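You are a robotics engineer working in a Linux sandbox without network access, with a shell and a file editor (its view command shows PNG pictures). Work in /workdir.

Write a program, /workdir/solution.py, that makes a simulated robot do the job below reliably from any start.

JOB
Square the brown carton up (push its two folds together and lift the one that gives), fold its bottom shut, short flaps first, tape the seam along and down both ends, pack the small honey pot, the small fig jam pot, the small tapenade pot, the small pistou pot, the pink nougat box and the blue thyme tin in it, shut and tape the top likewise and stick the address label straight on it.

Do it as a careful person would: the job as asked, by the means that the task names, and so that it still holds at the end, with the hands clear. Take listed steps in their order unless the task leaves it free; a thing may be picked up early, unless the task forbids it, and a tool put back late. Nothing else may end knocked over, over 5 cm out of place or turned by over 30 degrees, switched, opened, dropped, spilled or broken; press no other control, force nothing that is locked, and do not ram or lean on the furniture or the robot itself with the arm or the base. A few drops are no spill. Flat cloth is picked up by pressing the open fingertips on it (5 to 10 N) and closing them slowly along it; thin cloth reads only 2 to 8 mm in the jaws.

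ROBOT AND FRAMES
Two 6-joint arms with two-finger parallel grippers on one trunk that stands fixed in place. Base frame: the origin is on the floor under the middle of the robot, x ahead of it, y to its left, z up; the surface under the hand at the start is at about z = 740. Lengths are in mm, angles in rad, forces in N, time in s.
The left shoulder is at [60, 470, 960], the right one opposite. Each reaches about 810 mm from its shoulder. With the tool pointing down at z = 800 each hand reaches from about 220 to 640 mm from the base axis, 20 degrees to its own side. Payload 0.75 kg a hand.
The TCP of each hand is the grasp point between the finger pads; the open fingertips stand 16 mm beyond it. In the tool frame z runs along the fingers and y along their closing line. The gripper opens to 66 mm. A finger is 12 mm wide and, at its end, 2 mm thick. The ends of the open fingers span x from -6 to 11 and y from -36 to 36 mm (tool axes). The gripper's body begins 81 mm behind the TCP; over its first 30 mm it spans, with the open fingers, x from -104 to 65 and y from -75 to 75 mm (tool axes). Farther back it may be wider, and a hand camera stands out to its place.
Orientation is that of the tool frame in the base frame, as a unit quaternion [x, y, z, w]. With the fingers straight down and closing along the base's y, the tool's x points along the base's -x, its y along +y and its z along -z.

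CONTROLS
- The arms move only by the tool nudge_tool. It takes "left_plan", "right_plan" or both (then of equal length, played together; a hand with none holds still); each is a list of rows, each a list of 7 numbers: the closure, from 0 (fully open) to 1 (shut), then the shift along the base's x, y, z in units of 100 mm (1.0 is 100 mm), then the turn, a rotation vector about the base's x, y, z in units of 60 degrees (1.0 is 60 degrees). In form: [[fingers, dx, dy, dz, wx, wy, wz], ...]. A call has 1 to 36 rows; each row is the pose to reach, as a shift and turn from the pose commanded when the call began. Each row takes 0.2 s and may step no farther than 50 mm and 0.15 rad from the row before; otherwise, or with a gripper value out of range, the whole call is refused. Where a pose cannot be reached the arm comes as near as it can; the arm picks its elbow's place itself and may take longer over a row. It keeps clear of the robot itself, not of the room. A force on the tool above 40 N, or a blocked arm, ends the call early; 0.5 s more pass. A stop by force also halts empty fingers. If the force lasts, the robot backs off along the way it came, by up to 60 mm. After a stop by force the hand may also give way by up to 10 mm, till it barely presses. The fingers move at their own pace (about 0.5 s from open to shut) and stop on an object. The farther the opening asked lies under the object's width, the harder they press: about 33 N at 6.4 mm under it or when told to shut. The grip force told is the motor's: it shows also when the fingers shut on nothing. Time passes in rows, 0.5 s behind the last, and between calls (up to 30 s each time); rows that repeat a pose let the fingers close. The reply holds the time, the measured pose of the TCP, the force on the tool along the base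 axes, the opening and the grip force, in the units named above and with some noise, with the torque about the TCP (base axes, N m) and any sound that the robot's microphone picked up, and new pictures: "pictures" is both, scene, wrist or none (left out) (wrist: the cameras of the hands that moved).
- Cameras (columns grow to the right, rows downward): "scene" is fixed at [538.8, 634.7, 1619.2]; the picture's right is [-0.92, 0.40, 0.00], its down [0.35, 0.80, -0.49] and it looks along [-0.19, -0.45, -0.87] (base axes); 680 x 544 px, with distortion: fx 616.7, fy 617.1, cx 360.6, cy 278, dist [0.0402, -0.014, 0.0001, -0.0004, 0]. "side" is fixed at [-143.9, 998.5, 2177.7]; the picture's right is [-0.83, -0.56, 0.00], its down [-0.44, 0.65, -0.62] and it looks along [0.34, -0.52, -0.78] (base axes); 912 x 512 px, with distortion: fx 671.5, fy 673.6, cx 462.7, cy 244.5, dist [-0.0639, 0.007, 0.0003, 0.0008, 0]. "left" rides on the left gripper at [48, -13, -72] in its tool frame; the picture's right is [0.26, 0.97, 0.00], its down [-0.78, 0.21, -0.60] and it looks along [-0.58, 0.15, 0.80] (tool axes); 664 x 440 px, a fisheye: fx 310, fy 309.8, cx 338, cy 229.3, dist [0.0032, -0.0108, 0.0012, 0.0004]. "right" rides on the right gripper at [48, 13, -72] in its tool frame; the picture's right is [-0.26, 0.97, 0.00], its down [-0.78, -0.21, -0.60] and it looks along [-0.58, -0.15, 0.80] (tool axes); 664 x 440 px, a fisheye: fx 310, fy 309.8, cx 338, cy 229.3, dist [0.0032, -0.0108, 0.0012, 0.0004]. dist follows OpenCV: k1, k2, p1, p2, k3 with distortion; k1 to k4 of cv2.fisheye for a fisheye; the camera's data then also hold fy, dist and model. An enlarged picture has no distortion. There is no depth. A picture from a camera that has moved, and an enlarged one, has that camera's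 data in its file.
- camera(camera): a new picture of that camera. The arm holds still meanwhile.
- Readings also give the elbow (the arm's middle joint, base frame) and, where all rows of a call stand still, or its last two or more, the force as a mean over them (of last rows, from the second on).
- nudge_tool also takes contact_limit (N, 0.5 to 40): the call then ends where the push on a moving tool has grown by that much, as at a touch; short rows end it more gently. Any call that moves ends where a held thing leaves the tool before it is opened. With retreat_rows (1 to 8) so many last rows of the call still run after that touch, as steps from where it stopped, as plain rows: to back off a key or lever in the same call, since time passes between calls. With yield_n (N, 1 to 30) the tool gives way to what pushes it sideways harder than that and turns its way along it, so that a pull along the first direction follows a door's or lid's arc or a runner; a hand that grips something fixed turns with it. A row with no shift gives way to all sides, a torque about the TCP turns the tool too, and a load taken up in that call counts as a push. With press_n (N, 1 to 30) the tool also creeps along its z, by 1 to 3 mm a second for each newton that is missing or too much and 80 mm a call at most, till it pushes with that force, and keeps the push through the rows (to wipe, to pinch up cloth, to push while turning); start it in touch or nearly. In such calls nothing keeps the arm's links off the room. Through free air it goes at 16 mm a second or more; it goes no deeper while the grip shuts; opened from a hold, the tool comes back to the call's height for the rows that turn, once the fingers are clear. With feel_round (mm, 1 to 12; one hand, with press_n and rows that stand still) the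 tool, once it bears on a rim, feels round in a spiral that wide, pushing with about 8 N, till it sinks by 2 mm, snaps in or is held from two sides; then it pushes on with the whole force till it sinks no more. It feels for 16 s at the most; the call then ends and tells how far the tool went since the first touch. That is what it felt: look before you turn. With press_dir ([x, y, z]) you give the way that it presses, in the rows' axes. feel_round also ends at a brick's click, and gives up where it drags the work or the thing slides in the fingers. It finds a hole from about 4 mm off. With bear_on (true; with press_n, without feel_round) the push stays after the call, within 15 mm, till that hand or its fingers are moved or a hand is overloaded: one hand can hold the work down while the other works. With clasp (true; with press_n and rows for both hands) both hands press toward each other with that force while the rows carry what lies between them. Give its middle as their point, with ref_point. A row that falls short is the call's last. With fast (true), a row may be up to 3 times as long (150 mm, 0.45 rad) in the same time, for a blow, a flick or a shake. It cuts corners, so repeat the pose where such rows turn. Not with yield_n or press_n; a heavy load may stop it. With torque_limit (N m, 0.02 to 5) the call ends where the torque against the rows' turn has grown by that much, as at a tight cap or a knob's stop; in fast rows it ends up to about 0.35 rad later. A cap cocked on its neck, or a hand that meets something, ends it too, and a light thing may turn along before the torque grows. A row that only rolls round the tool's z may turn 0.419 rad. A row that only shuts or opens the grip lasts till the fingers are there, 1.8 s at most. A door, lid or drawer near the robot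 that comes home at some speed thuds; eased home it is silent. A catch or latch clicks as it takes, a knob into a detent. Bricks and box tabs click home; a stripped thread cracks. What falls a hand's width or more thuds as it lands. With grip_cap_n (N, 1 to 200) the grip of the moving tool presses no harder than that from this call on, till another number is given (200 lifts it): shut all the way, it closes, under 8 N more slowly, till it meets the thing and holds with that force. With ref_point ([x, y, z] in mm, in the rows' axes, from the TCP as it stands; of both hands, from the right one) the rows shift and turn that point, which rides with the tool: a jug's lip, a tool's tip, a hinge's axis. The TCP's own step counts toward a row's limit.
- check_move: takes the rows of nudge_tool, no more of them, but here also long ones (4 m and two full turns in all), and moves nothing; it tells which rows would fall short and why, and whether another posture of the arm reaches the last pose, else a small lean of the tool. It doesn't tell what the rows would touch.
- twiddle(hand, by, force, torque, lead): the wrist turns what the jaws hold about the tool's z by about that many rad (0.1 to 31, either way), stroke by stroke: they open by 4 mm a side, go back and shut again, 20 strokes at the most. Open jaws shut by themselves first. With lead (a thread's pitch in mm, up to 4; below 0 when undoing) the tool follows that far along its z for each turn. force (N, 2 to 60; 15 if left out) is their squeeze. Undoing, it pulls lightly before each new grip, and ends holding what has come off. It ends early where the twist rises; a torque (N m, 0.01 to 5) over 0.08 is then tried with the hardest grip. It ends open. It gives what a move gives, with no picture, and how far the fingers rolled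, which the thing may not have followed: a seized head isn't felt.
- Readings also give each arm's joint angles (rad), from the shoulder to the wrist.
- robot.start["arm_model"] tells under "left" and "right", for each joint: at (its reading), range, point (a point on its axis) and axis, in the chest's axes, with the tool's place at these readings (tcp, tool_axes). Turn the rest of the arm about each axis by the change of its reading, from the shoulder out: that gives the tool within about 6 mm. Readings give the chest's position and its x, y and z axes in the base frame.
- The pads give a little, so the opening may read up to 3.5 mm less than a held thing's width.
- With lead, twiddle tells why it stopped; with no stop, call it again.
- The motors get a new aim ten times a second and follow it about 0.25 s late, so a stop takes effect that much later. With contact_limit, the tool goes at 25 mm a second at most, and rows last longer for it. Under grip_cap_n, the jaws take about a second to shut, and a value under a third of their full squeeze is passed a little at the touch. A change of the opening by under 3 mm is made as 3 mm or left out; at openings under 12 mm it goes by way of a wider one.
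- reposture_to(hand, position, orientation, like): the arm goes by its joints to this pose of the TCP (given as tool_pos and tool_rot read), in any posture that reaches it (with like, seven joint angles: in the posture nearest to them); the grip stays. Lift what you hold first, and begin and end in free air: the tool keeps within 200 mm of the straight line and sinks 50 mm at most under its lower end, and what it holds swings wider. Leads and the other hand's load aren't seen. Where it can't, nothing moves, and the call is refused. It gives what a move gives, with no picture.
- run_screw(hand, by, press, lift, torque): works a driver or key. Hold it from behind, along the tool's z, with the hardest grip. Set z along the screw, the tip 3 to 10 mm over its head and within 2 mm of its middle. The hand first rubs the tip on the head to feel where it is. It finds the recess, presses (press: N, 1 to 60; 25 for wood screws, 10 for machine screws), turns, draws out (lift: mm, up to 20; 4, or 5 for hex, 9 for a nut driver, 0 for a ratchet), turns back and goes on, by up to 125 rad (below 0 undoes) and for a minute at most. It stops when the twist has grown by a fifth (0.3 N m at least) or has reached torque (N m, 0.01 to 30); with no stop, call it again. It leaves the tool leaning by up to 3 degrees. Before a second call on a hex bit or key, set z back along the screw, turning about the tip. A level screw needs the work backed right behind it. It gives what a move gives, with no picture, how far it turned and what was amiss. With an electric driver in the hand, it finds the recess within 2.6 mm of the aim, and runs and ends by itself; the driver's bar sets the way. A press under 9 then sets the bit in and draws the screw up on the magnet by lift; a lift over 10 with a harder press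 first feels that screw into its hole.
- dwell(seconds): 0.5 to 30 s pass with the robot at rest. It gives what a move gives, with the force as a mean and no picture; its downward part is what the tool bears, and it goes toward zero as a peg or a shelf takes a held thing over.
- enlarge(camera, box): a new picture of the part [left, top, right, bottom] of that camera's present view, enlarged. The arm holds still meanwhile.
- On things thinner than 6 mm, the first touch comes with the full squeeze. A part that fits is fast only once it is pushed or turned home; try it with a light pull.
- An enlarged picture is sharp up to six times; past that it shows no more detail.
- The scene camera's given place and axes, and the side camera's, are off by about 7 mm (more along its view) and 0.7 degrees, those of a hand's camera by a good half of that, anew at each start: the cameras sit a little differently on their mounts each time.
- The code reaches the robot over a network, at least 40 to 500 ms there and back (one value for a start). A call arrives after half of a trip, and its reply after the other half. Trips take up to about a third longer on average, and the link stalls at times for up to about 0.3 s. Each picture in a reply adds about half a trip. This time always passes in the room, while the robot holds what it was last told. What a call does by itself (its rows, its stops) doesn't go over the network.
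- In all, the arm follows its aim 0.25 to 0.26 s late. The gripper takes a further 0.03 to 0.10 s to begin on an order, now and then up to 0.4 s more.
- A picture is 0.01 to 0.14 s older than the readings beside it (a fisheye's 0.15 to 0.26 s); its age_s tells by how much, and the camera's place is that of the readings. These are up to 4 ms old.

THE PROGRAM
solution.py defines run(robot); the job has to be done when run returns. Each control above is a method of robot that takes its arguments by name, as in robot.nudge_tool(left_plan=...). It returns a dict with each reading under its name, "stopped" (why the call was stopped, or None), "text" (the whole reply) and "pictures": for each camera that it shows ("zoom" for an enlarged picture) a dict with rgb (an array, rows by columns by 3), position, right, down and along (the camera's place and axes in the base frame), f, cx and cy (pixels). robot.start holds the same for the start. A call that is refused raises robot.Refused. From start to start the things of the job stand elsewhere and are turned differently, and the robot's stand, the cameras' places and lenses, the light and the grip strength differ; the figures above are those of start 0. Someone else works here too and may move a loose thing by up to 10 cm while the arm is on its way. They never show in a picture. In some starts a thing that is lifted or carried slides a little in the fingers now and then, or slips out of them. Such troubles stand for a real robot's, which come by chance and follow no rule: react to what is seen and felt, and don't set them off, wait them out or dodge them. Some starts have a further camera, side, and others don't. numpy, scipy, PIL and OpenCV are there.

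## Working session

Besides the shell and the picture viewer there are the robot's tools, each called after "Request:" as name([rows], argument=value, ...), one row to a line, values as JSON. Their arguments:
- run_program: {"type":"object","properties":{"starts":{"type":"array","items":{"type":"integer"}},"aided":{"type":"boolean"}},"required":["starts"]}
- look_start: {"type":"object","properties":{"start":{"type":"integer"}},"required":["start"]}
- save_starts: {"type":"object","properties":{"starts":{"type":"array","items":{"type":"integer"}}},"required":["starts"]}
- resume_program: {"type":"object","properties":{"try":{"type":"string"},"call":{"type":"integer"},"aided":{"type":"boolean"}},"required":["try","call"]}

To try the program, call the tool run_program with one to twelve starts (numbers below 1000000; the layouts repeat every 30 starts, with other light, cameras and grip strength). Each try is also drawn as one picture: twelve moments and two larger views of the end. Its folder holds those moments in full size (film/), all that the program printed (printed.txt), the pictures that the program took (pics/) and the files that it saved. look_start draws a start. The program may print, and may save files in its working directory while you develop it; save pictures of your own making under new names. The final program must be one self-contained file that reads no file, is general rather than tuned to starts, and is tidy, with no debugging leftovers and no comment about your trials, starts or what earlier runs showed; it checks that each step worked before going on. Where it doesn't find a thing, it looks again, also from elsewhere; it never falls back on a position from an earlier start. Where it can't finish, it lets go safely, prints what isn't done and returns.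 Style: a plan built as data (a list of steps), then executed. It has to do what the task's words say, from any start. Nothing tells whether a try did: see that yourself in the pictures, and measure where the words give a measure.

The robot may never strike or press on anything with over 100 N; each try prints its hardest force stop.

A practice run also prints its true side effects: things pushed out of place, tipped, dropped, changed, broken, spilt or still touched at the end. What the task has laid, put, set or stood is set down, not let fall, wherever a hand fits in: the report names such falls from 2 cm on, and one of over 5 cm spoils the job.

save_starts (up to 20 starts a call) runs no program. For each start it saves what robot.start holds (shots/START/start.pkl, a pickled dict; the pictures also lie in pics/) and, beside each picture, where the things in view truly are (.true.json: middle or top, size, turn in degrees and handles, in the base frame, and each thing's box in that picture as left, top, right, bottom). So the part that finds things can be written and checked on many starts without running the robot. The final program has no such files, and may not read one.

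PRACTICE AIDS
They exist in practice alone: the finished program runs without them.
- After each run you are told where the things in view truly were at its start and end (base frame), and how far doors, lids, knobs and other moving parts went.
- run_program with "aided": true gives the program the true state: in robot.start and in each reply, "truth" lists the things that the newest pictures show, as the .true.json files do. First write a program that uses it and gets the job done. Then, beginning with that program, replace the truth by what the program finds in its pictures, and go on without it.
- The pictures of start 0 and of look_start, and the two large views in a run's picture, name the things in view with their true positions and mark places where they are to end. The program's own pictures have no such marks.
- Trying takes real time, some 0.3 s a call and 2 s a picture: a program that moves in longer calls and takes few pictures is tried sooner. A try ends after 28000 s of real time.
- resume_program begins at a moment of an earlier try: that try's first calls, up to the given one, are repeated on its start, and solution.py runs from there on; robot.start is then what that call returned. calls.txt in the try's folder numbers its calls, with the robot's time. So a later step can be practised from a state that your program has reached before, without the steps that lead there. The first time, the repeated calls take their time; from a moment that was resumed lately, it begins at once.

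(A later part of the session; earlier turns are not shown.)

Request:
run_program(starts=[60,69,77,78,79,81,82,85], aided=true)

```text
start 60: the program ran to its end; ended at 1074 s after 539 calls; force stops 0; side effects: none; picture: runs/084_start60/film.png
truly, at the start (base frame, mm): brown carton middle [409.0, 116.0, 742.0], turned -98.0 degrees; small honey pot middle [521.0, 449.0, 769.0], turned -68.0 degrees; brown carton inside top [370.0, 122.0, 838.0], turned -98.0 degrees; small fig jam pot middle [554.0, 368.0, 769.0], turned -68.0 degrees; small tapenade pot middle [445.0, 419.0, 769.0], turned -68.0 degrees; small pistou pot middle [477.0, 337.0, 769.0], turned -68.0 degrees; pink nougat box middle [369.0, 389.0, 762.0], turned -68.0 degrees; blue thyme tin middle [401.0, 307.0, 765.0], turned -68.0 degrees; address label middle [486.0, -254.0, 815.0], turned -89.0 degrees; brown carton left bottom flap middle [321.0, 139.0, 749.0], turned to 0.0 degrees (shut 90.0, open 0.0); brown carton back bottom flap middle [290.0, -59.0, 752.0], turned to 0.0 degrees (shut 90.0, open 0.0); brown carton front bottom flap middle [316.0, 129.0, 742.0], turned to 0.0 degrees (shut 90.0, open 0.0); brown carton left wall middle [410.0, 126.0, 749.0], turned to 2.0 degrees (shut 90.0, open 0.0); brown carton back wall middle [383.0, -72.0, 752.0], turned to 178.0 degrees (shut 90.0, open 0.0); brown carton left top flap middle [499.0, 114.0, 749.0], turned to 0.0 degrees (shut 90.0, open 0.0); brown carton back top flap middle [476.0, -85.0, 752.0], turned to 0.0 degrees (shut 90.0, open 0.0)
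truly, at the end (base frame, mm): brown carton middle [400.0, 63.0, 787.0], turned 0.0 degrees; small honey pot middle [474.0, -74.0, 768.0], turned -104.0 degrees; brown carton inside top [400.0, -33.0, 748.0], turned 0.0 degrees; small fig jam pot middle [471.0, 1.0, 768.0], turned -68.0 degrees; small tapenade pot middle [410.0, -71.0, 768.0], turned -98.0 degrees; small pistou pot middle [414.0, 2.0, 768.0], turned -68.0 degrees; pink nougat box middle [339.0, -63.0, 761.0], turned -90.0 degrees; blue thyme tin middle [343.0, -7.0, 764.0], turned -91.0 degrees; address label middle [404.0, 2.0, 835.0], turned -90.0 degrees; preserves board middle [461.0, 378.0, 744.0], turned -68.0 degrees; red tape gun middle [476.0, -395.0, 769.0], turned 1.0 degrees; label feeder middle [514.0, -254.0, 777.0], turned -89.0 degrees; brown carton back wall middle [407.0, -130.0, 787.0], turned to 91.9 degrees (shut 90.0, open 0.0); brown carton back top flap middle [407.0, -82.0, 833.0], turned to 90.2 degrees (shut 90.0, open 0.0); brown carton left top flap middle [345.0, -32.0, 829.0], turned to 90.0 degrees (shut 90.0, open 0.0); brown carton front top flap middle [400.0, 15.0, 833.0], turned to 90.2 degrees (shut 90.0, open 0.0)
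truly, parts that move: brown carton left bottom flap turns from 90 (shut) to 0 (open) degrees: 0 at the start, 0 to 123.3 on the way, 89.8 at the end; brown carton back bottom flap turns from 90 (shut) to 0 (open) degrees: 0 at the start, 0 to 90.3 on the way, 90 at the end; brown carton front bottom flap turns from 90 (shut) to 0 (open) degrees: 0 at the start, -2.1 to 90.4 on the way, 90 at the end; brown carton left wall turns from 90 (shut) to 0 (open) degrees: 2 at the start, 2 to 135 on the way, 88.1 at the end; brown carton back wall turns from 90 (shut) to 0 (open) degrees: 178 at the start, 45 to 178 on the way, 91.9 at the end; brown carton left top flap turns from 90 (shut) to 0 (open) degrees: 0 at the start, 0 to 107.7 on the way, 90 at the end; brown carton back top flap turns from 90 (shut) to 0 (open) degrees: 0 at the start, -0.5 to 90.3 on the way, 90.2 at the end; brown carton front top flap turns from 90 (shut) to 0 (open) degrees: 0 at the start, 0 to 90.3 on the way, 90.2 at the end
0#0 1#56 2#65 3#80 4#100 5#115 6#128 7#141 8#174 9#187 roller1[90,2,10] roller6[93,5,0] 10#225 11#230 12#230 13#244 14#259 15#270 16#290 17#310 18#330 19#350 20#371 21#392 22#406 23#417 24#448 25#461 roller6[88,5,10] roller3[92,3,0] 26#498 27#503 label [-2,-4,2] label [0,-2,-2] 28#535 [end] #539 1074s

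start 69: the program ran to its end; ended at 1396 s after 633 calls; force stops 2, the hardest at 40 N; side effects: none; picture: runs/084_start69/film.png
truly, at the start (base frame, mm): brown carton middle [367.0, 104.0, 742.0], turned -80.0 degrees; small honey pot middle [413.0, 413.0, 769.0], turned -78.0 degrees; brown carton inside top [328.0, 97.0, 838.0], turned -80.0 degrees; small fig jam pot middle [431.0, 327.0, 769.0], turned -78.0 degrees; small tapenade pot middle [333.0, 396.0, 769.0], turned -78.0 degrees; small pistou pot middle [351.0, 310.0, 769.0], turned -78.0 degrees; pink nougat box middle [253.0, 379.0, 762.0], turned -78.0 degrees; blue thyme tin middle [271.0, 293.0, 765.0], turned -78.0 degrees; address label middle [470.0, -263.0, 815.0], turned -91.0 degrees; brown carton left bottom flap middle [277.0, 98.0, 749.0], turned to 0.0 degrees (shut 90.0, open 0.0); brown carton front bottom flap middle [275.0, 88.0, 742.0], turned to 0.0 degrees (shut 90.0, open 0.0); brown carton back bottom flap middle [308.0, -99.0, 752.0], turned to 0.0 degrees (shut 90.0, open 0.0); brown carton left wall middle [365.0, 114.0, 749.0], turned to 2.0 degrees (shut 90.0, open 0.0); brown carton right bottom flap middle [313.0, -109.0, 745.0], turned to -0.0 degrees (shut 90.0, open 0.0); brown carton back wall middle [400.0, -83.0, 752.0], turned to 178.0 degrees (shut 90.0, open 0.0); brown carton right wall middle [402.0, -93.0, 745.0], turned to 2.0 degrees (shut 90.0, open 0.0)
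truly, at the end (base frame, mm): brown carton middle [405.0, 68.0, 787.0], turned 1.0 degrees; small honey pot middle [484.0, -66.0, 768.0], turned 142.0 degrees; small fig jam pot middle [478.0, 0.0, 768.0], turned -56.0 degrees; small tapenade pot middle [427.0, -68.0, 768.0], turned 5.0 degrees; small pistou pot middle [417.0, 5.0, 768.0], turned -76.0 degrees; pink nougat box middle [348.0, -59.0, 761.0], turned -87.0 degrees; blue thyme tin middle [348.0, -5.0, 764.0], turned -89.0 degrees; address label middle [405.0, 11.0, 835.0], turned -87.0 degrees; red tape gun middle [404.0, -411.0, 769.0], turned 9.0 degrees; preserves board middle [342.0, 353.0, 744.0], turned -78.0 degrees; label feeder middle [498.0, -264.0, 777.0], turned -91.0 degrees; brown carton back wall middle [416.0, -126.0, 787.0], turned to 92.0 degrees (shut 90.0, open 0.0); brown carton back top flap middle [415.0, -77.0, 833.0], turned to 90.1 degrees (shut 90.0, open 0.0); brown carton left top flap middle [352.0, -29.0, 829.0], turned to 90.0 degrees (shut 90.0, open 0.0); brown carton front top flap middle [406.0, 20.0, 833.0], turned to 90.2 degrees (shut 90.0, open 0.0); brown carton back bottom flap middle [415.0, -77.0, 742.0], turned to 90.0 degrees (shut 90.0, open 0.0)
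truly, parts that move: brown carton left bottom flap turns from 90 (shut) to 0 (open) degrees: 0 at the start, 0 to 124 on the way, 89.8 at the end; brown carton front bottom flap turns from 90 (shut) to 0 (open) degrees: 0 at the start, -1.4 to 90.3 on the way, 90 at the end; brown carton back bottom flap turns from 90 (shut) to 0 (open) degrees: 0 at the start, 0 to 90.3 on the way, 90 at the end; brown carton left wall turns from 90 (shut) to 0 (open) degrees: 2 at the start, 2 to 135 on the way, 88 at the end; brown carton right bottom flap turns from 90 (shut) to 0 (open) degrees: -0 at the start, -0 to 123.5 on the way, 89.8 at the end; brown carton back wall turns from 90 (shut) to 0 (open) degrees: 178 at the start, 45 to 178 on the way, 92 at the end; brown carton right wall turns from 90 (shut) to 0 (open) degrees: 2 at the start, 2 to 135 on the way, 88 at the end; brown carton back top flap turns from 90 (shut) to 0 (open) degrees: 0 at the start, -0.9 to 90.3 on the way, 90.1 at the end
0#0 1#56 2#68 3#83 4#103 5#118 6#132 7#145 8#179 9#192 roller-1[94,2,10] roller7[96,7,0] 10#230 11#235 12#235 (carton unseen #250) (carton unseen #253) 13#257 14#273 15#284 16#304 17#324 18#344 19#364 20#385 21#406 22#420 23#431 24#462 25#475 roller2[88,4,9] #481 STOPPED Could not tape the top: a move was stopped: stopped in row 4 (right hand): the force on the tool passed its limit at 40 N (the readings are from after the stop); the commanded pose is now the measured one.
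(carton err [0,0,0,0,1,1,37,37] res 0 #493) roller0[88,1,12] #521 STOPPED Could not tape the top: a move was stopped: stopped in row 4 (right hand): the force on the tool passed its limit at 40 N (the readings are from after the stop); the commanded pose is now the measured one.
(carton err [0,1,0,0,1,1,37,37] res 0 #533) roller0[89,4,6] roller6[86,5,0] 26#592 27#597 label [0,1,0] label [-3,1,2] 28#629 [end] #633 1396s

start 77: the program ran to its end; ended at 1075 s after 544 calls; force stops 0; side effects: none; picture: runs/084_start77/film.png
truly, at the start (base frame, mm): brown carton middle [451.0, 89.0, 742.0], turned -99.0 degrees; small honey pot middle [516.0, 375.0, 769.0], turned -93.0 degrees; brown carton inside top [412.0, 95.0, 838.0], turned -99.0 degrees; small fig jam pot middle [512.0, 287.0, 769.0], turned -93.0 degrees; small tapenade pot middle [434.0, 379.0, 769.0], turned -93.0 degrees; small pistou pot middle [430.0, 291.0, 769.0], turned -93.0 degrees; pink nougat box middle [352.0, 383.0, 762.0], turned -93.0 degrees; blue thyme tin middle [348.0, 295.0, 765.0], turned -93.0 degrees; address label middle [573.0, -302.0, 815.0], turned -86.0 degrees; brown carton back bottom flap middle [329.0, -84.0, 752.0], turned to 0.0 degrees (shut 90.0, open 0.0); brown carton back wall middle [421.0, -99.0, 752.0], turned to 178.0 degrees (shut 90.0, open 0.0); brown carton left bottom flap middle [364.0, 113.0, 749.0], turned to 0.0 degrees (shut 90.0, open 0.0); brown carton front bottom flap middle [358.0, 103.0, 742.0], turned to 0.0 degrees (shut 90.0, open 0.0); brown carton left wall middle [453.0, 99.0, 749.0], turned to 2.0 degrees (shut 90.0, open 0.0); brown carton back top flap middle [514.0, -114.0, 752.0], turned to 0.0 degrees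 (shut 90.0, open 0.0); brown carton right top flap middle [508.0, -123.0, 745.0], turned to -0.0 degrees (shut 90.0, open 0.0)
truly, at the end (base frame, mm): brown carton middle [402.0, 66.0, 787.0], turned 1.0 degrees; small honey pot middle [478.0, -72.0, 768.0], turned -140.0 degrees; brown carton inside top [403.0, -30.0, 748.0], turned 1.0 degrees; small fig jam pot middle [472.0, 6.0, 768.0], turned -72.0 degrees; small tapenade pot middle [417.0, -70.0, 768.0], turned -102.0 degrees; small pistou pot middle [416.0, 6.0, 768.0], turned -51.0 degrees; pink nougat box middle [347.0, -61.0, 761.0], turned -89.0 degrees; blue thyme tin middle [346.0, -2.0, 764.0], turned -90.0 degrees; address label middle [404.0, 9.0, 835.0], turned -89.0 degrees; preserves board middle [432.0, 335.0, 744.0], turned -93.0 degrees; brown carton back wall middle [410.0, -127.0, 787.0], turned to 92.0 degrees (shut 90.0, open 0.0); brown carton back top flap middle [410.0, -79.0, 833.0], turned to 90.2 degrees (shut 90.0, open 0.0); red tape gun middle [509.0, -453.0, 769.0], turned -2.0 degrees; label feeder middle [600.0, -300.0, 777.0], turned -86.0 degrees; brown carton left top flap middle [347.0, -29.0, 829.0], turned to 90.0 degrees (shut 90.0, open 0.0); brown carton front top flap middle [402.0, 18.0, 833.0], turned to 90.2 degrees (shut 90.0, open 0.0)
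truly, parts that move: brown carton back bottom flap turns from 90 (shut) to 0 (open) degrees: 0 at the start, -0.2 to 90.3 on the way, 90 at the end; brown carton back wall turns from 90 (shut) to 0 (open) degrees: 178 at the start, 45 to 178 on the way, 92 at the end; brown carton left bottom flap turns from 90 (shut) to 0 (open) degrees: 0 at the start, 0 to 124.6 on the way, 89.8 at the end; brown carton front bottom flap turns from 90 (shut) to 0 (open) degrees: 0 at the start, -1.8 to 90.3 on the way, 90 at the end; brown carton left wall turns from 90 (shut) to 0 (open) degrees: 2 at the start, 2 to 135 on the way, 88 at the end; brown carton back top flap turns from 90 (shut) to 0 (open) degrees: 0 at the start, -0.5 to 90.3 on the way, 90.2 at the end; brown carton right top flap turns from 90 (shut) to 0 (open) degrees: -0 at the start, -0 to 109.8 on the way, 90 at the end; brown carton left top flap turns from 90 (shut) to 0 (open) degrees: 0 at the start, 0 to 105.8 on the way, 90 at the end
0#0 1#56 2#68 3#83 4#103 5#118 6#131 7#144 8#177 9#190 roller-3[87,2,11] roller8[91,5,0] 10#229 11#234 12#234 13#248 14#263 15#274 16#294 17#314 18#334 19#354 20#375 21#396 22#410 23#421 24#452 25#465 roller1?[87,-1,14] roller10[91,6,0] 26#503 27#508 label [0,0,0] label [-3,2,0] 28#540 [end] #544 1075s

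start 78: the program ran to its end; ended at 1068 s after 545 calls; force stops 0; side effects: none; picture: runs/084_start78/film.png
truly, at the start (base frame, mm): brown carton middle [434.0, 68.0, 742.0], turned -80.0 degrees; small honey pot middle [392.0, 293.0, 769.0], turned 122.0 degrees; brown carton inside top [396.0, 61.0, 838.0], turned -80.0 degrees; small fig jam pot middle [346.0, 368.0, 769.0], turned 122.0 degrees; small tapenade pot middle [462.0, 336.0, 769.0], turned 122.0 degrees; small pistou pot middle [415.0, 411.0, 769.0], turned 122.0 degrees; pink nougat box middle [531.0, 379.0, 762.0], turned 122.0 degrees; blue thyme tin middle [485.0, 454.0, 765.0], turned 122.0 degrees; address label middle [457.0, -307.0, 815.0], turned -86.0 degrees; brown carton left bottom flap middle [344.0, 62.0, 749.0], turned to 0.0 degrees (shut 90.0, open 0.0); brown carton front bottom flap middle [342.0, 52.0, 742.0], turned to 0.0 degrees (shut 90.0, open 0.0); brown carton left wall middle [433.0, 78.0, 749.0], turned to 2.0 degrees (shut 90.0, open 0.0); brown carton back bottom flap middle [375.0, -135.0, 752.0], turned to 0.0 degrees (shut 90.0, open 0.0); brown carton right bottom flap middle [381.0, -145.0, 745.0], turned to -0.0 degrees (shut 90.0, open 0.0); preserves board middle [438.0, 373.0, 744.0], turned 122.0 degrees; brown carton back wall middle [468.0, -119.0, 752.0], turned to 178.0 degrees (shut 90.0, open 0.0)
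truly, at the end (base frame, mm): brown carton middle [401.0, 69.0, 787.0], turned 0.0 degrees; small honey pot middle [478.0, -62.0, 768.0], turned 60.0 degrees; brown carton inside top [402.0, -28.0, 748.0], turned 0.0 degrees; small fig jam pot middle [476.0, -1.0, 768.0], turned 102.0 degrees; small tapenade pot middle [416.0, -74.0, 768.0], turned 8.0 degrees; small pistou pot middle [413.0, 6.0, 768.0], turned 122.0 degrees; pink nougat box middle [343.0, -57.0, 761.0], turned -91.0 degrees; blue thyme tin middle [346.0, -4.0, 764.0], turned 91.0 degrees; address label middle [408.0, 8.0, 835.0], turned -90.0 degrees; label feeder middle [485.0, -305.0, 777.0], turned -86.0 degrees; preserves board middle [438.0, 373.0, 744.0], turned 122.0 degrees; red tape gun middle [419.0, -456.0, 769.0], turned 5.0 degrees; brown carton back wall middle [409.0, -125.0, 787.0], turned to 92.0 degrees (shut 90.0, open 0.0); brown carton back top flap middle [408.0, -77.0, 833.0], turned to 90.1 degrees (shut 90.0, open 0.0); brown carton left top flap middle [346.0, -27.0, 829.0], turned to 90.0 degrees (shut 90.0, open 0.0); brown carton front top flap middle [401.0, 21.0, 833.0], turned to 90.2 degrees (shut 90.0, open 0.0)
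truly, parts that move: brown carton left bottom flap turns from 90 (shut) to 0 (open) degrees: 0 at the start, 0 to 125.2 on the way, 89.8 at the end; brown carton front bottom flap turns from 90 (shut) to 0 (open) degrees: 0 at the start, -2.4 to 90.3 on the way, 90 at the end; brown carton left wall turns from 90 (shut) to 0 (open) degrees: 2 at the start, 2 to 135 on the way, 88 at the end; brown carton back bottom flap turns from 90 (shut) to 0 (open) degrees: 0 at the start, -0.2 to 90.3 on the way, 90 at the end; brown carton right bottom flap turns from 90 (shut) to 0 (open) degrees: -0 at the start, -0 to 123.5 on the way, 89.8 at the end; brown carton back wall turns from 90 (shut) to 0 (open) degrees: 178 at the start, 45 to 178 on the way, 92 at the end; brown carton back top flap turns from 90 (shut) to 0 (open) degrees: 0 at the start, -0.8 to 90.3 on the way, 90.1 at the end; brown carton right wall turns from 90 (shut) to 0 (open) degrees: 2 at the start, 2 to 90.8 on the way, 88 at the end
0#0 1#56 2#65 3#80 4#100 5#115 6#128 7#141 8#174 9#187 roller-1[91,1,9] roller11[94,10,0] 10#226 11#231 12#231 13#245 14#260 15#271 16#292 (in [7,-6]) 17#312 18#332 19#352 20#373 21#394 22#408 23#419 24#450 25#463 roller-4[90,-1,9] roller11[93,9,0] 26#501 27#506 (label unseen #510) label [-5,0,0] label [4,-2,-2] 28#541 [end] #545 1068s

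start 79: the program ran to its end; ended at 1044 s after 561 calls; force stops 0; side effects: none; picture: runs/084_start79/film.png
truly, at the start (base frame, mm): brown carton middle [421.0, 94.0, 742.0], turned -81.0 degrees; small honey pot middle [502.0, 315.0, 769.0], turned 172.0 degrees; brown carton inside top [382.0, 88.0, 838.0], turned -81.0 degrees; small fig jam pot middle [415.0, 326.0, 769.0], turned 172.0 degrees; small tapenade pot middle [513.0, 396.0, 769.0], turned 172.0 degrees; small pistou pot middle [426.0, 408.0, 769.0], turned 172.0 degrees; pink nougat box middle [524.0, 477.0, 762.0], turned 172.0 degrees; blue thyme tin middle [437.0, 489.0, 765.0], turned 172.0 degrees; address label middle [498.0, -314.0, 815.0], turned -90.0 degrees; brown carton left bottom flap middle [331.0, 91.0, 749.0], turned to 0.0 degrees (shut 90.0, open 0.0); brown carton back bottom flap middle [358.0, -108.0, 752.0], turned to 0.0 degrees (shut 90.0, open 0.0); brown carton front bottom flap middle [329.0, 80.0, 742.0], turned to 0.0 degrees (shut 90.0, open 0.0); preserves board middle [469.0, 402.0, 744.0], turned 172.0 degrees; brown carton left wall middle [420.0, 104.0, 749.0], turned to 2.0 degrees (shut 90.0, open 0.0); brown carton back wall middle [450.0, -93.0, 752.0], turned to 178.0 degrees (shut 90.0, open 0.0); brown carton left top flap middle [509.0, 118.0, 749.0], turned to 0.0 degrees (shut 90.0, open 0.0)
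truly, at the end (base frame, mm): brown carton middle [398.0, 67.0, 787.0], turned 1.0 degrees; small honey pot middle [471.0, -61.0, 768.0], turned 32.0 degrees; brown carton inside top [399.0, -29.0, 748.0], turned 1.0 degrees; small fig jam pot middle [472.0, 2.0, 768.0], turned 154.0 degrees; small pistou pot middle [417.0, 7.0, 768.0], turned 174.0 degrees; pink nougat box middle [347.0, -60.0, 761.0], turned -90.0 degrees; blue thyme tin middle [347.0, -4.0, 764.0], turned 91.0 degrees; address label middle [400.0, 10.0, 835.0], turned -88.0 degrees; red tape gun middle [431.0, -447.0, 769.0], turned 1.0 degrees; preserves board middle [469.0, 402.0, 744.0], turned 172.0 degrees; label feeder middle [526.0, -314.0, 777.0], turned -90.0 degrees; brown carton back wall middle [407.0, -126.0, 787.0], turned to 92.0 degrees (shut 90.0, open 0.0); brown carton back top flap middle [407.0, -78.0, 833.0], turned to 90.2 degrees (shut 90.0, open 0.0); brown carton left top flap middle [344.0, -29.0, 829.0], turned to 90.0 degrees (shut 90.0, open 0.0); brown carton front top flap middle [399.0, 19.0, 833.0], turned to 90.2 degrees (shut 90.0, open 0.0); brown carton back bottom flap middle [407.0, -78.0, 742.0], turned to 90.0 degrees (shut 90.0, open 0.0)
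truly, parts that move: brown carton left bottom flap turns from 90 (shut) to 0 (open) degrees: 0 at the start, 0 to 124.4 on the way, 89.8 at the end; brown carton back bottom flap turns from 90 (shut) to 0 (open) degrees: 0 at the start, -0.1 to 90.3 on the way, 90 at the end; brown carton front bottom flap turns from 90 (shut) to 0 (open) degrees: 0 at the start, -2.4 to 90.3 on the way, 90 at the end; brown carton left wall turns from 90 (shut) to 0 (open) degrees: 2 at the start, 2 to 135 on the way, 88 at the end; brown carton back wall turns from 90 (shut) to 0 (open) degrees: 178 at the start, 45 to 178 on the way, 92 at the end; brown carton left top flap turns from 90 (shut) to 0 (open) degrees: 0 at the start, 0 to 106.3 on the way, 90 at the end; brown carton back top flap turns from 90 (shut) to 0 (open) degrees: 0 at the start, -0.4 to 90.3 on the way, 90.2 at the end; brown carton front top flap turns from 90 (shut) to 0 (open) degrees: 0 at the start, 0 to 90.3 on the way, 90.2 at the end
0#0 1#56 2#68 3#83 4#103 5#118 6#132 7#145 8#179 9#192 roller-4[88,3,15] roller2[93,3,-1] 10#230 11#235 12#235 13#249 14#264 15#275 16#295 (fig jam pot unseen #303) Could not pack the fig jam pot: the fig jam pot is not where it was.
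17#331 18#351 (in [8,3]) 19#371 20#392 21#413 22#427 23#438 24#469 25#482 roller-8[87,0,10] roller9[90,9,1] 26#520 27#525 label [-2,-1,2] label [-3,1,0] 28#557 [end] #561 1044s

start 81: the program ran to its end; ended at 1011 s after 543 calls; force stops 0; side effects: none; picture: runs/084_start81/film.png
truly, at the start (base frame, mm): brown carton middle [431.0, 132.0, 742.0], turned -97.0 degrees; small honey pot middle [534.0, 410.0, 769.0], turned -104.0 degrees; brown carton inside top [392.0, 137.0, 838.0], turned -97.0 degrees; small fig jam pot middle [513.0, 324.0, 769.0], turned -104.0 degrees; small tapenade pot middle [454.0, 429.0, 769.0], turned -104.0 degrees; small pistou pot middle [433.0, 344.0, 769.0], turned -104.0 degrees; pink nougat box middle [374.0, 448.0, 762.0], turned -104.0 degrees; blue thyme tin middle [354.0, 363.0, 765.0], turned -104.0 degrees; address label middle [482.0, -257.0, 815.0], turned -91.0 degrees; brown carton back bottom flap middle [315.0, -45.0, 752.0], turned to 0.0 degrees (shut 90.0, open 0.0); brown carton right bottom flap middle [318.0, -56.0, 745.0], turned to -0.0 degrees (shut 90.0, open 0.0); brown carton left bottom flap middle [343.0, 153.0, 749.0], turned to 0.0 degrees (shut 90.0, open 0.0); brown carton front bottom flap middle [338.0, 143.0, 742.0], turned to 0.0 degrees (shut 90.0, open 0.0); brown carton back wall middle [408.0, -57.0, 752.0], turned to 178.0 degrees (shut 90.0, open 0.0); brown carton right wall middle [407.0, -67.0, 745.0], turned to 2.0 degrees (shut 90.0, open 0.0); brown carton left wall middle [432.0, 142.0, 749.0], turned to 2.0 degrees (shut 90.0, open 0.0)
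truly, at the end (base frame, mm): brown carton middle [402.0, 65.0, 787.0], turned 0.0 degrees; small honey pot middle [477.0, -66.0, 768.0], turned -143.0 degrees; brown carton inside top [402.0, -32.0, 748.0], turned 0.0 degrees; small fig jam pot middle [476.0, 1.0, 768.0], turned -84.0 degrees; pink nougat box middle [343.0, -65.0, 761.0], turned -96.0 degrees; blue thyme tin middle [343.0, -4.0, 764.0], turned -90.0 degrees; address label middle [405.0, 5.0, 835.0], turned -90.0 degrees; preserves board middle [444.0, 386.0, 744.0], turned -104.0 degrees; red tape gun middle [467.0, -400.0, 769.0], turned 4.0 degrees; label feeder middle [510.0, -258.0, 777.0], turned -91.0 degrees; brown carton back wall middle [407.0, -129.0, 787.0], turned to 91.3 degrees (shut 90.0, open 0.0); brown carton back top flap middle [407.0, -81.0, 833.0], turned to 90.1 degrees (shut 90.0, open 0.0); brown carton left top flap middle [346.0, -31.0, 829.0], turned to 90.0 degrees (shut 90.0, open 0.0); brown carton front top flap middle [402.0, 17.0, 833.0], turned to 90.2 degrees (shut 90.0, open 0.0); brown carton back bottom flap middle [407.0, -81.0, 742.0], turned to 90.0 degrees (shut 90.0, open 0.0); brown carton right top flap middle [463.0, -33.0, 829.0], turned to 90.0 degrees (shut 90.0, open 0.0)
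truly, parts that move: brown carton back bottom flap turns from 90 (shut) to 0 (open) degrees: 0 at the start, 0 to 90.3 on the way, 90 at the end; brown carton right bottom flap turns from 90 (shut) to 0 (open) degrees: -0 at the start, -0 to 124.1 on the way, 89.8 at the end; brown carton left bottom flap turns from 90 (shut) to 0 (open) degrees: 0 at the start, 0 to 124.5 on the way, 89.8 at the end; brown carton front bottom flap turns from 90 (shut) to 0 (open) degrees: 0 at the start, -2.3 to 90.5 on the way, 90 at the end; brown carton back wall turns from 90 (shut) to 0 (open) degrees: 178 at the start, 45 to 178 on the way, 91.3 at the end; brown carton right wall turns from 90 (shut) to 0 (open) degrees: 2 at the start, 2 to 135 on the way, 88.7 at the end; brown carton left wall turns from 90 (shut) to 0 (open) degrees: 2 at the start, 2 to 135 on the way, 88.7 at the end; brown carton back top flap turns from 90 (shut) to 0 (open) degrees: 0 at the start, -0.9 to 90.3 on the way, 90.1 at the end
0#0 1#56 2#65 3#80 4#100 5#116 6#129 7#142 8#176 9#189 roller-3[92,1,12] roller9[94,7,0] 10#228 11#233 12#233 13#247 14#261 15#272 16#292 17#312 18#332 19#352 20#373 21#394 22#408 23#419 24#450 25#463 roller-4[88,-1,9] roller-12[92,-8,1] 26#502 27#507 label [-3,0,2] label [0,-1,0] 28#539 [end] #543 1011s

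start 82: the program ran to its end; ended at 1014 s after 542 calls; force stops 0; side effects: none; picture: runs/084_start82/film.png
truly, at the start (base frame, mm): brown carton middle [451.0, 119.0, 742.0], turned -99.0 degrees; small honey pot middle [547.0, 390.0, 769.0], turned -134.0 degrees; brown carton inside top [412.0, 125.0, 838.0], turned -99.0 degrees; small fig jam pot middle [486.0, 327.0, 769.0], turned -134.0 degrees; small tapenade pot middle [488.0, 447.0, 769.0], turned -134.0 degrees; small pistou pot middle [427.0, 384.0, 769.0], turned -134.0 degrees; pink nougat box middle [428.0, 504.0, 762.0], turned -134.0 degrees; blue thyme tin middle [367.0, 440.0, 765.0], turned -134.0 degrees; address label middle [518.0, -257.0, 815.0], turned -91.0 degrees; brown carton back bottom flap middle [328.0, -54.0, 752.0], turned to 0.0 degrees (shut 90.0, open 0.0); brown carton right bottom flap middle [331.0, -64.0, 745.0], turned to -0.0 degrees (shut 90.0, open 0.0); brown carton left bottom flap middle [364.0, 143.0, 749.0], turned to 0.0 degrees (shut 90.0, open 0.0); brown carton front bottom flap middle [359.0, 134.0, 742.0], turned to 0.0 degrees (shut 90.0, open 0.0); brown carton back wall middle [421.0, -69.0, 752.0], turned to 178.0 degrees (shut 90.0, open 0.0); brown carton right wall middle [419.0, -79.0, 745.0], turned to 2.0 degrees (shut 90.0, open 0.0); brown carton left wall middle [453.0, 129.0, 749.0], turned to 2.0 degrees (shut 90.0, open 0.0)
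truly, at the end (base frame, mm): brown carton middle [401.0, 64.0, 787.0], turned 1.0 degrees; small honey pot middle [478.0, -69.0, 768.0], turned 126.0 degrees; brown carton inside top [402.0, -32.0, 748.0], turned 1.0 degrees; small fig jam pot middle [471.0, -4.0, 768.0], turned 147.0 degrees; small tapenade pot middle [418.0, -78.0, 768.0], turned -139.0 degrees; small pistou pot middle [414.0, 2.0, 768.0], turned -172.0 degrees; pink nougat box middle [343.0, -64.0, 761.0], turned -89.0 degrees; blue thyme tin middle [345.0, -9.0, 764.0], turned -90.0 degrees; address label middle [405.0, 3.0, 835.0], turned -89.0 degrees; red tape gun middle [449.0, -396.0, 769.0], turned 1.0 degrees; preserves board middle [457.0, 415.0, 744.0], turned -134.0 degrees; brown carton back wall middle [410.0, -129.0, 787.0], turned to 92.0 degrees (shut 90.0, open 0.0); label feeder middle [546.0, -258.0, 777.0], turned -91.0 degrees; brown carton back top flap middle [409.0, -81.0, 833.0], turned to 90.1 degrees (shut 90.0, open 0.0); brown carton left top flap middle [346.0, -32.0, 829.0], turned to 90.0 degrees (shut 90.0, open 0.0); brown carton front top flap middle [401.0, 16.0, 833.0], turned to 90.2 degrees (shut 90.0, open 0.0)
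truly, parts that move: brown carton back bottom flap turns from 90 (shut) to 0 (open) degrees: 0 at the start, -0.1 to 90.3 on the way, 90 at the end; brown carton right bottom flap turns from 90 (shut) to 0 (open) degrees: -0 at the start, -0 to 123.6 on the way, 89.8 at the end; brown carton left bottom flap turns from 90 (shut) to 0 (open) degrees: 0 at the start, 0 to 125.3 on the way, 89.8 at the end; brown carton front bottom flap turns from 90 (shut) to 0 (open) degrees: 0 at the start, -2.3 to 90.3 on the way, 90 at the end; brown carton back wall turns from 90 (shut) to 0 (open) degrees: 178 at the start, 45 to 178 on the way, 92 at the end; brown carton right wall turns from 90 (shut) to 0 (open) degrees: 2 at the start, 2 to 135 on the way, 88 at the end; brown carton left wall turns from 90 (shut) to 0 (open) degrees: 2 at the start, 2 to 135 on the way, 88 at the end; brown carton back top flap turns from 90 (shut) to 0 (open) degrees: 0 at the start, -0.6 to 90.3 on the way, 90.1 at the end
0#0 1#56 2#65 3#80 4#100 5#115 6#128 7#141 8#175 9#188 roller-5[88,-3,15] roller9[92,6,1] 10#227 11#232 12#232 13#247 14#261 15#272 16#292 17#313 18#333 19#353 20#374 21#395 22#409 23#420 24#451 25#464 roller-0?[87,0,14] roller8[90,7,0] 26#501 27#506 label [-1,1,0] label [-1,-3,0] 28#538 [end] #542 1014s

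start 85: the program ran to its end; ended at 1090 s after 581 calls; force stops 4, the hardest at 46 N; side effects: none; picture: runs/084_start85/film.png
truly, at the start (base frame, mm): brown carton middle [408.0, 107.0, 742.0], turned -75.0 degrees; small honey pot middle [357.0, 478.0, 769.0], turned 1.0 degrees; brown carton inside top [370.0, 97.0, 838.0], turned -75.0 degrees; small fig jam pot middle [445.0, 479.0, 769.0], turned 1.0 degrees; small tapenade pot middle [358.0, 396.0, 769.0], turned 1.0 degrees; small pistou pot middle [446.0, 397.0, 769.0], turned 1.0 degrees; pink nougat box middle [360.0, 314.0, 762.0], turned 1.0 degrees; blue thyme tin middle [448.0, 315.0, 765.0], turned 1.0 degrees; address label middle [509.0, -304.0, 815.0], turned -92.0 degrees; brown carton left bottom flap middle [319.0, 94.0, 749.0], turned to 0.0 degrees (shut 90.0, open 0.0); brown carton front bottom flap middle [318.0, 83.0, 742.0], turned to 0.0 degrees (shut 90.0, open 0.0); brown carton left wall middle [406.0, 117.0, 749.0], turned to 2.0 degrees (shut 90.0, open 0.0); brown carton back bottom flap middle [367.0, -100.0, 752.0], turned to 0.0 degrees (shut 90.0, open 0.0); brown carton right bottom flap middle [373.0, -109.0, 745.0], turned to -0.0 degrees (shut 90.0, open 0.0); brown carton back wall middle [457.0, -76.0, 752.0], turned to 178.0 degrees (shut 90.0, open 0.0); preserves board middle [402.0, 397.0, 744.0], turned 1.0 degrees
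truly, at the end (base frame, mm): brown carton middle [397.0, 65.0, 787.0], turned 0.0 degrees; brown carton inside top [397.0, -32.0, 748.0], turned 0.0 degrees; small fig jam pot middle [468.0, 1.0, 768.0], turned -58.0 degrees; small pistou pot middle [411.0, 3.0, 768.0], turned -38.0 degrees; pink nougat box middle [341.0, -63.0, 761.0], turned -90.0 degrees; blue thyme tin middle [341.0, -5.0, 764.0], turned -90.0 degrees; address label middle [510.0, -303.0, 815.0], turned -92.0 degrees; preserves board middle [402.0, 397.0, 744.0], turned 1.0 degrees; label feeder middle [538.0, -304.0, 777.0], turned -92.0 degrees; red tape gun middle [484.0, -449.0, 769.0], turned 2.0 degrees; brown carton back wall middle [401.0, -129.0, 787.0], turned to 91.1 degrees (shut 90.0, open 0.0); brown carton back top flap middle [401.0, -81.0, 833.0], turned to 90.2 degrees (shut 90.0, open 0.0); brown carton left top flap middle [340.0, -32.0, 829.0], turned to 90.0 degrees (shut 90.0, open 0.0); brown carton back bottom flap middle [401.0, -81.0, 742.0], turned to 90.0 degrees (shut 90.0, open 0.0); brown carton front top flap middle [397.0, 17.0, 833.0], turned to 90.2 degrees (shut 90.0, open 0.0); brown carton right top flap middle [458.0, -33.0, 829.0], turned to 90.0 degrees (shut 90.0, open 0.0)
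truly, parts that move: brown carton left bottom flap turns from 90 (shut) to 0 (open) degrees: 0 at the start, 0 to 124.8 on the way, 89.8 at the end; brown carton front bottom flap turns from 90 (shut) to 0 (open) degrees: 0 at the start, -1 to 90.4 on the way, 90 at the end; brown carton left wall turns from 90 (shut) to 0 (open) degrees: 2 at the start, 2 to 135 on the way, 88.9 at the end; brown carton back bottom flap turns from 90 (shut) to 0 (open) degrees: 0 at the start, 0 to 90.3 on the way, 90 at the end; brown carton right bottom flap turns from 90 (shut) to 0 (open) degrees: -0 at the start, -0 to 124.1 on the way, 89.8 at the end; brown carton back wall turns from 90 (shut) to 0 (open) degrees: 178 at the start, 45 to 178 on the way, 91.1 at the end; brown carton right wall turns from 90 (shut) to 0 (open) degrees: 2 at the start, 2 to 135 on the way, 88.9 at the end; brown carton back top flap turns from 90 (shut) to 0 (open) degrees: 0 at the start, -0.7 to 90.3 on the way, 90.2 at the end
0#0 1#56 2#65 3#80 4#100 5#115 6#129 7#142 8#176 9#189 roller2[88,5,14] roller9[90,9,0] 10#228 11#233 12#233 13#247 (carton err [-5,-1,0,0,0,0,0,-1] res 1 #262) 14#262 15#273 16#293 17#313 18#333 19#353 20#374 21#395 22#409 23#420 24#451 25#464 roller18[88,16,10] roller9[89,7,0] 26#503 27#508 (label err [29,-10,-1] #512) #517 STOPPED Could not stick the label on: a move was stopped: stopped in row 4 (right hand): the force on the tool passed its limit at 45 N (the readings are from after the stop); the commanded pose is now the measured one.
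(label err [28,-11,-2] #529) #535 STOPPED Could not stick the label on: a move was stopped: stopped in row 4 (right hand): the force on the tool passed its limit at 46 N (the readings are from after the stop); the commanded pose is now the measured one.
(label err [28,-4,-1] #548) #554 STOPPED Could not stick the label on: a move was stopped: stopped in row 4 (right hand): the force on the tool passed its limit at 45 N (the readings are from after the stop); the commanded pose is now the measured one.
(label err [28,-5,-1] #566) #572 STOPPED Could not stick the label on: a move was stopped: stopped in row 4 (right hand): the force on the tool passed its limit at 43 N (the readings are from after the stop); the commanded pose is now the measured one.
GAVE UP 27 573
```

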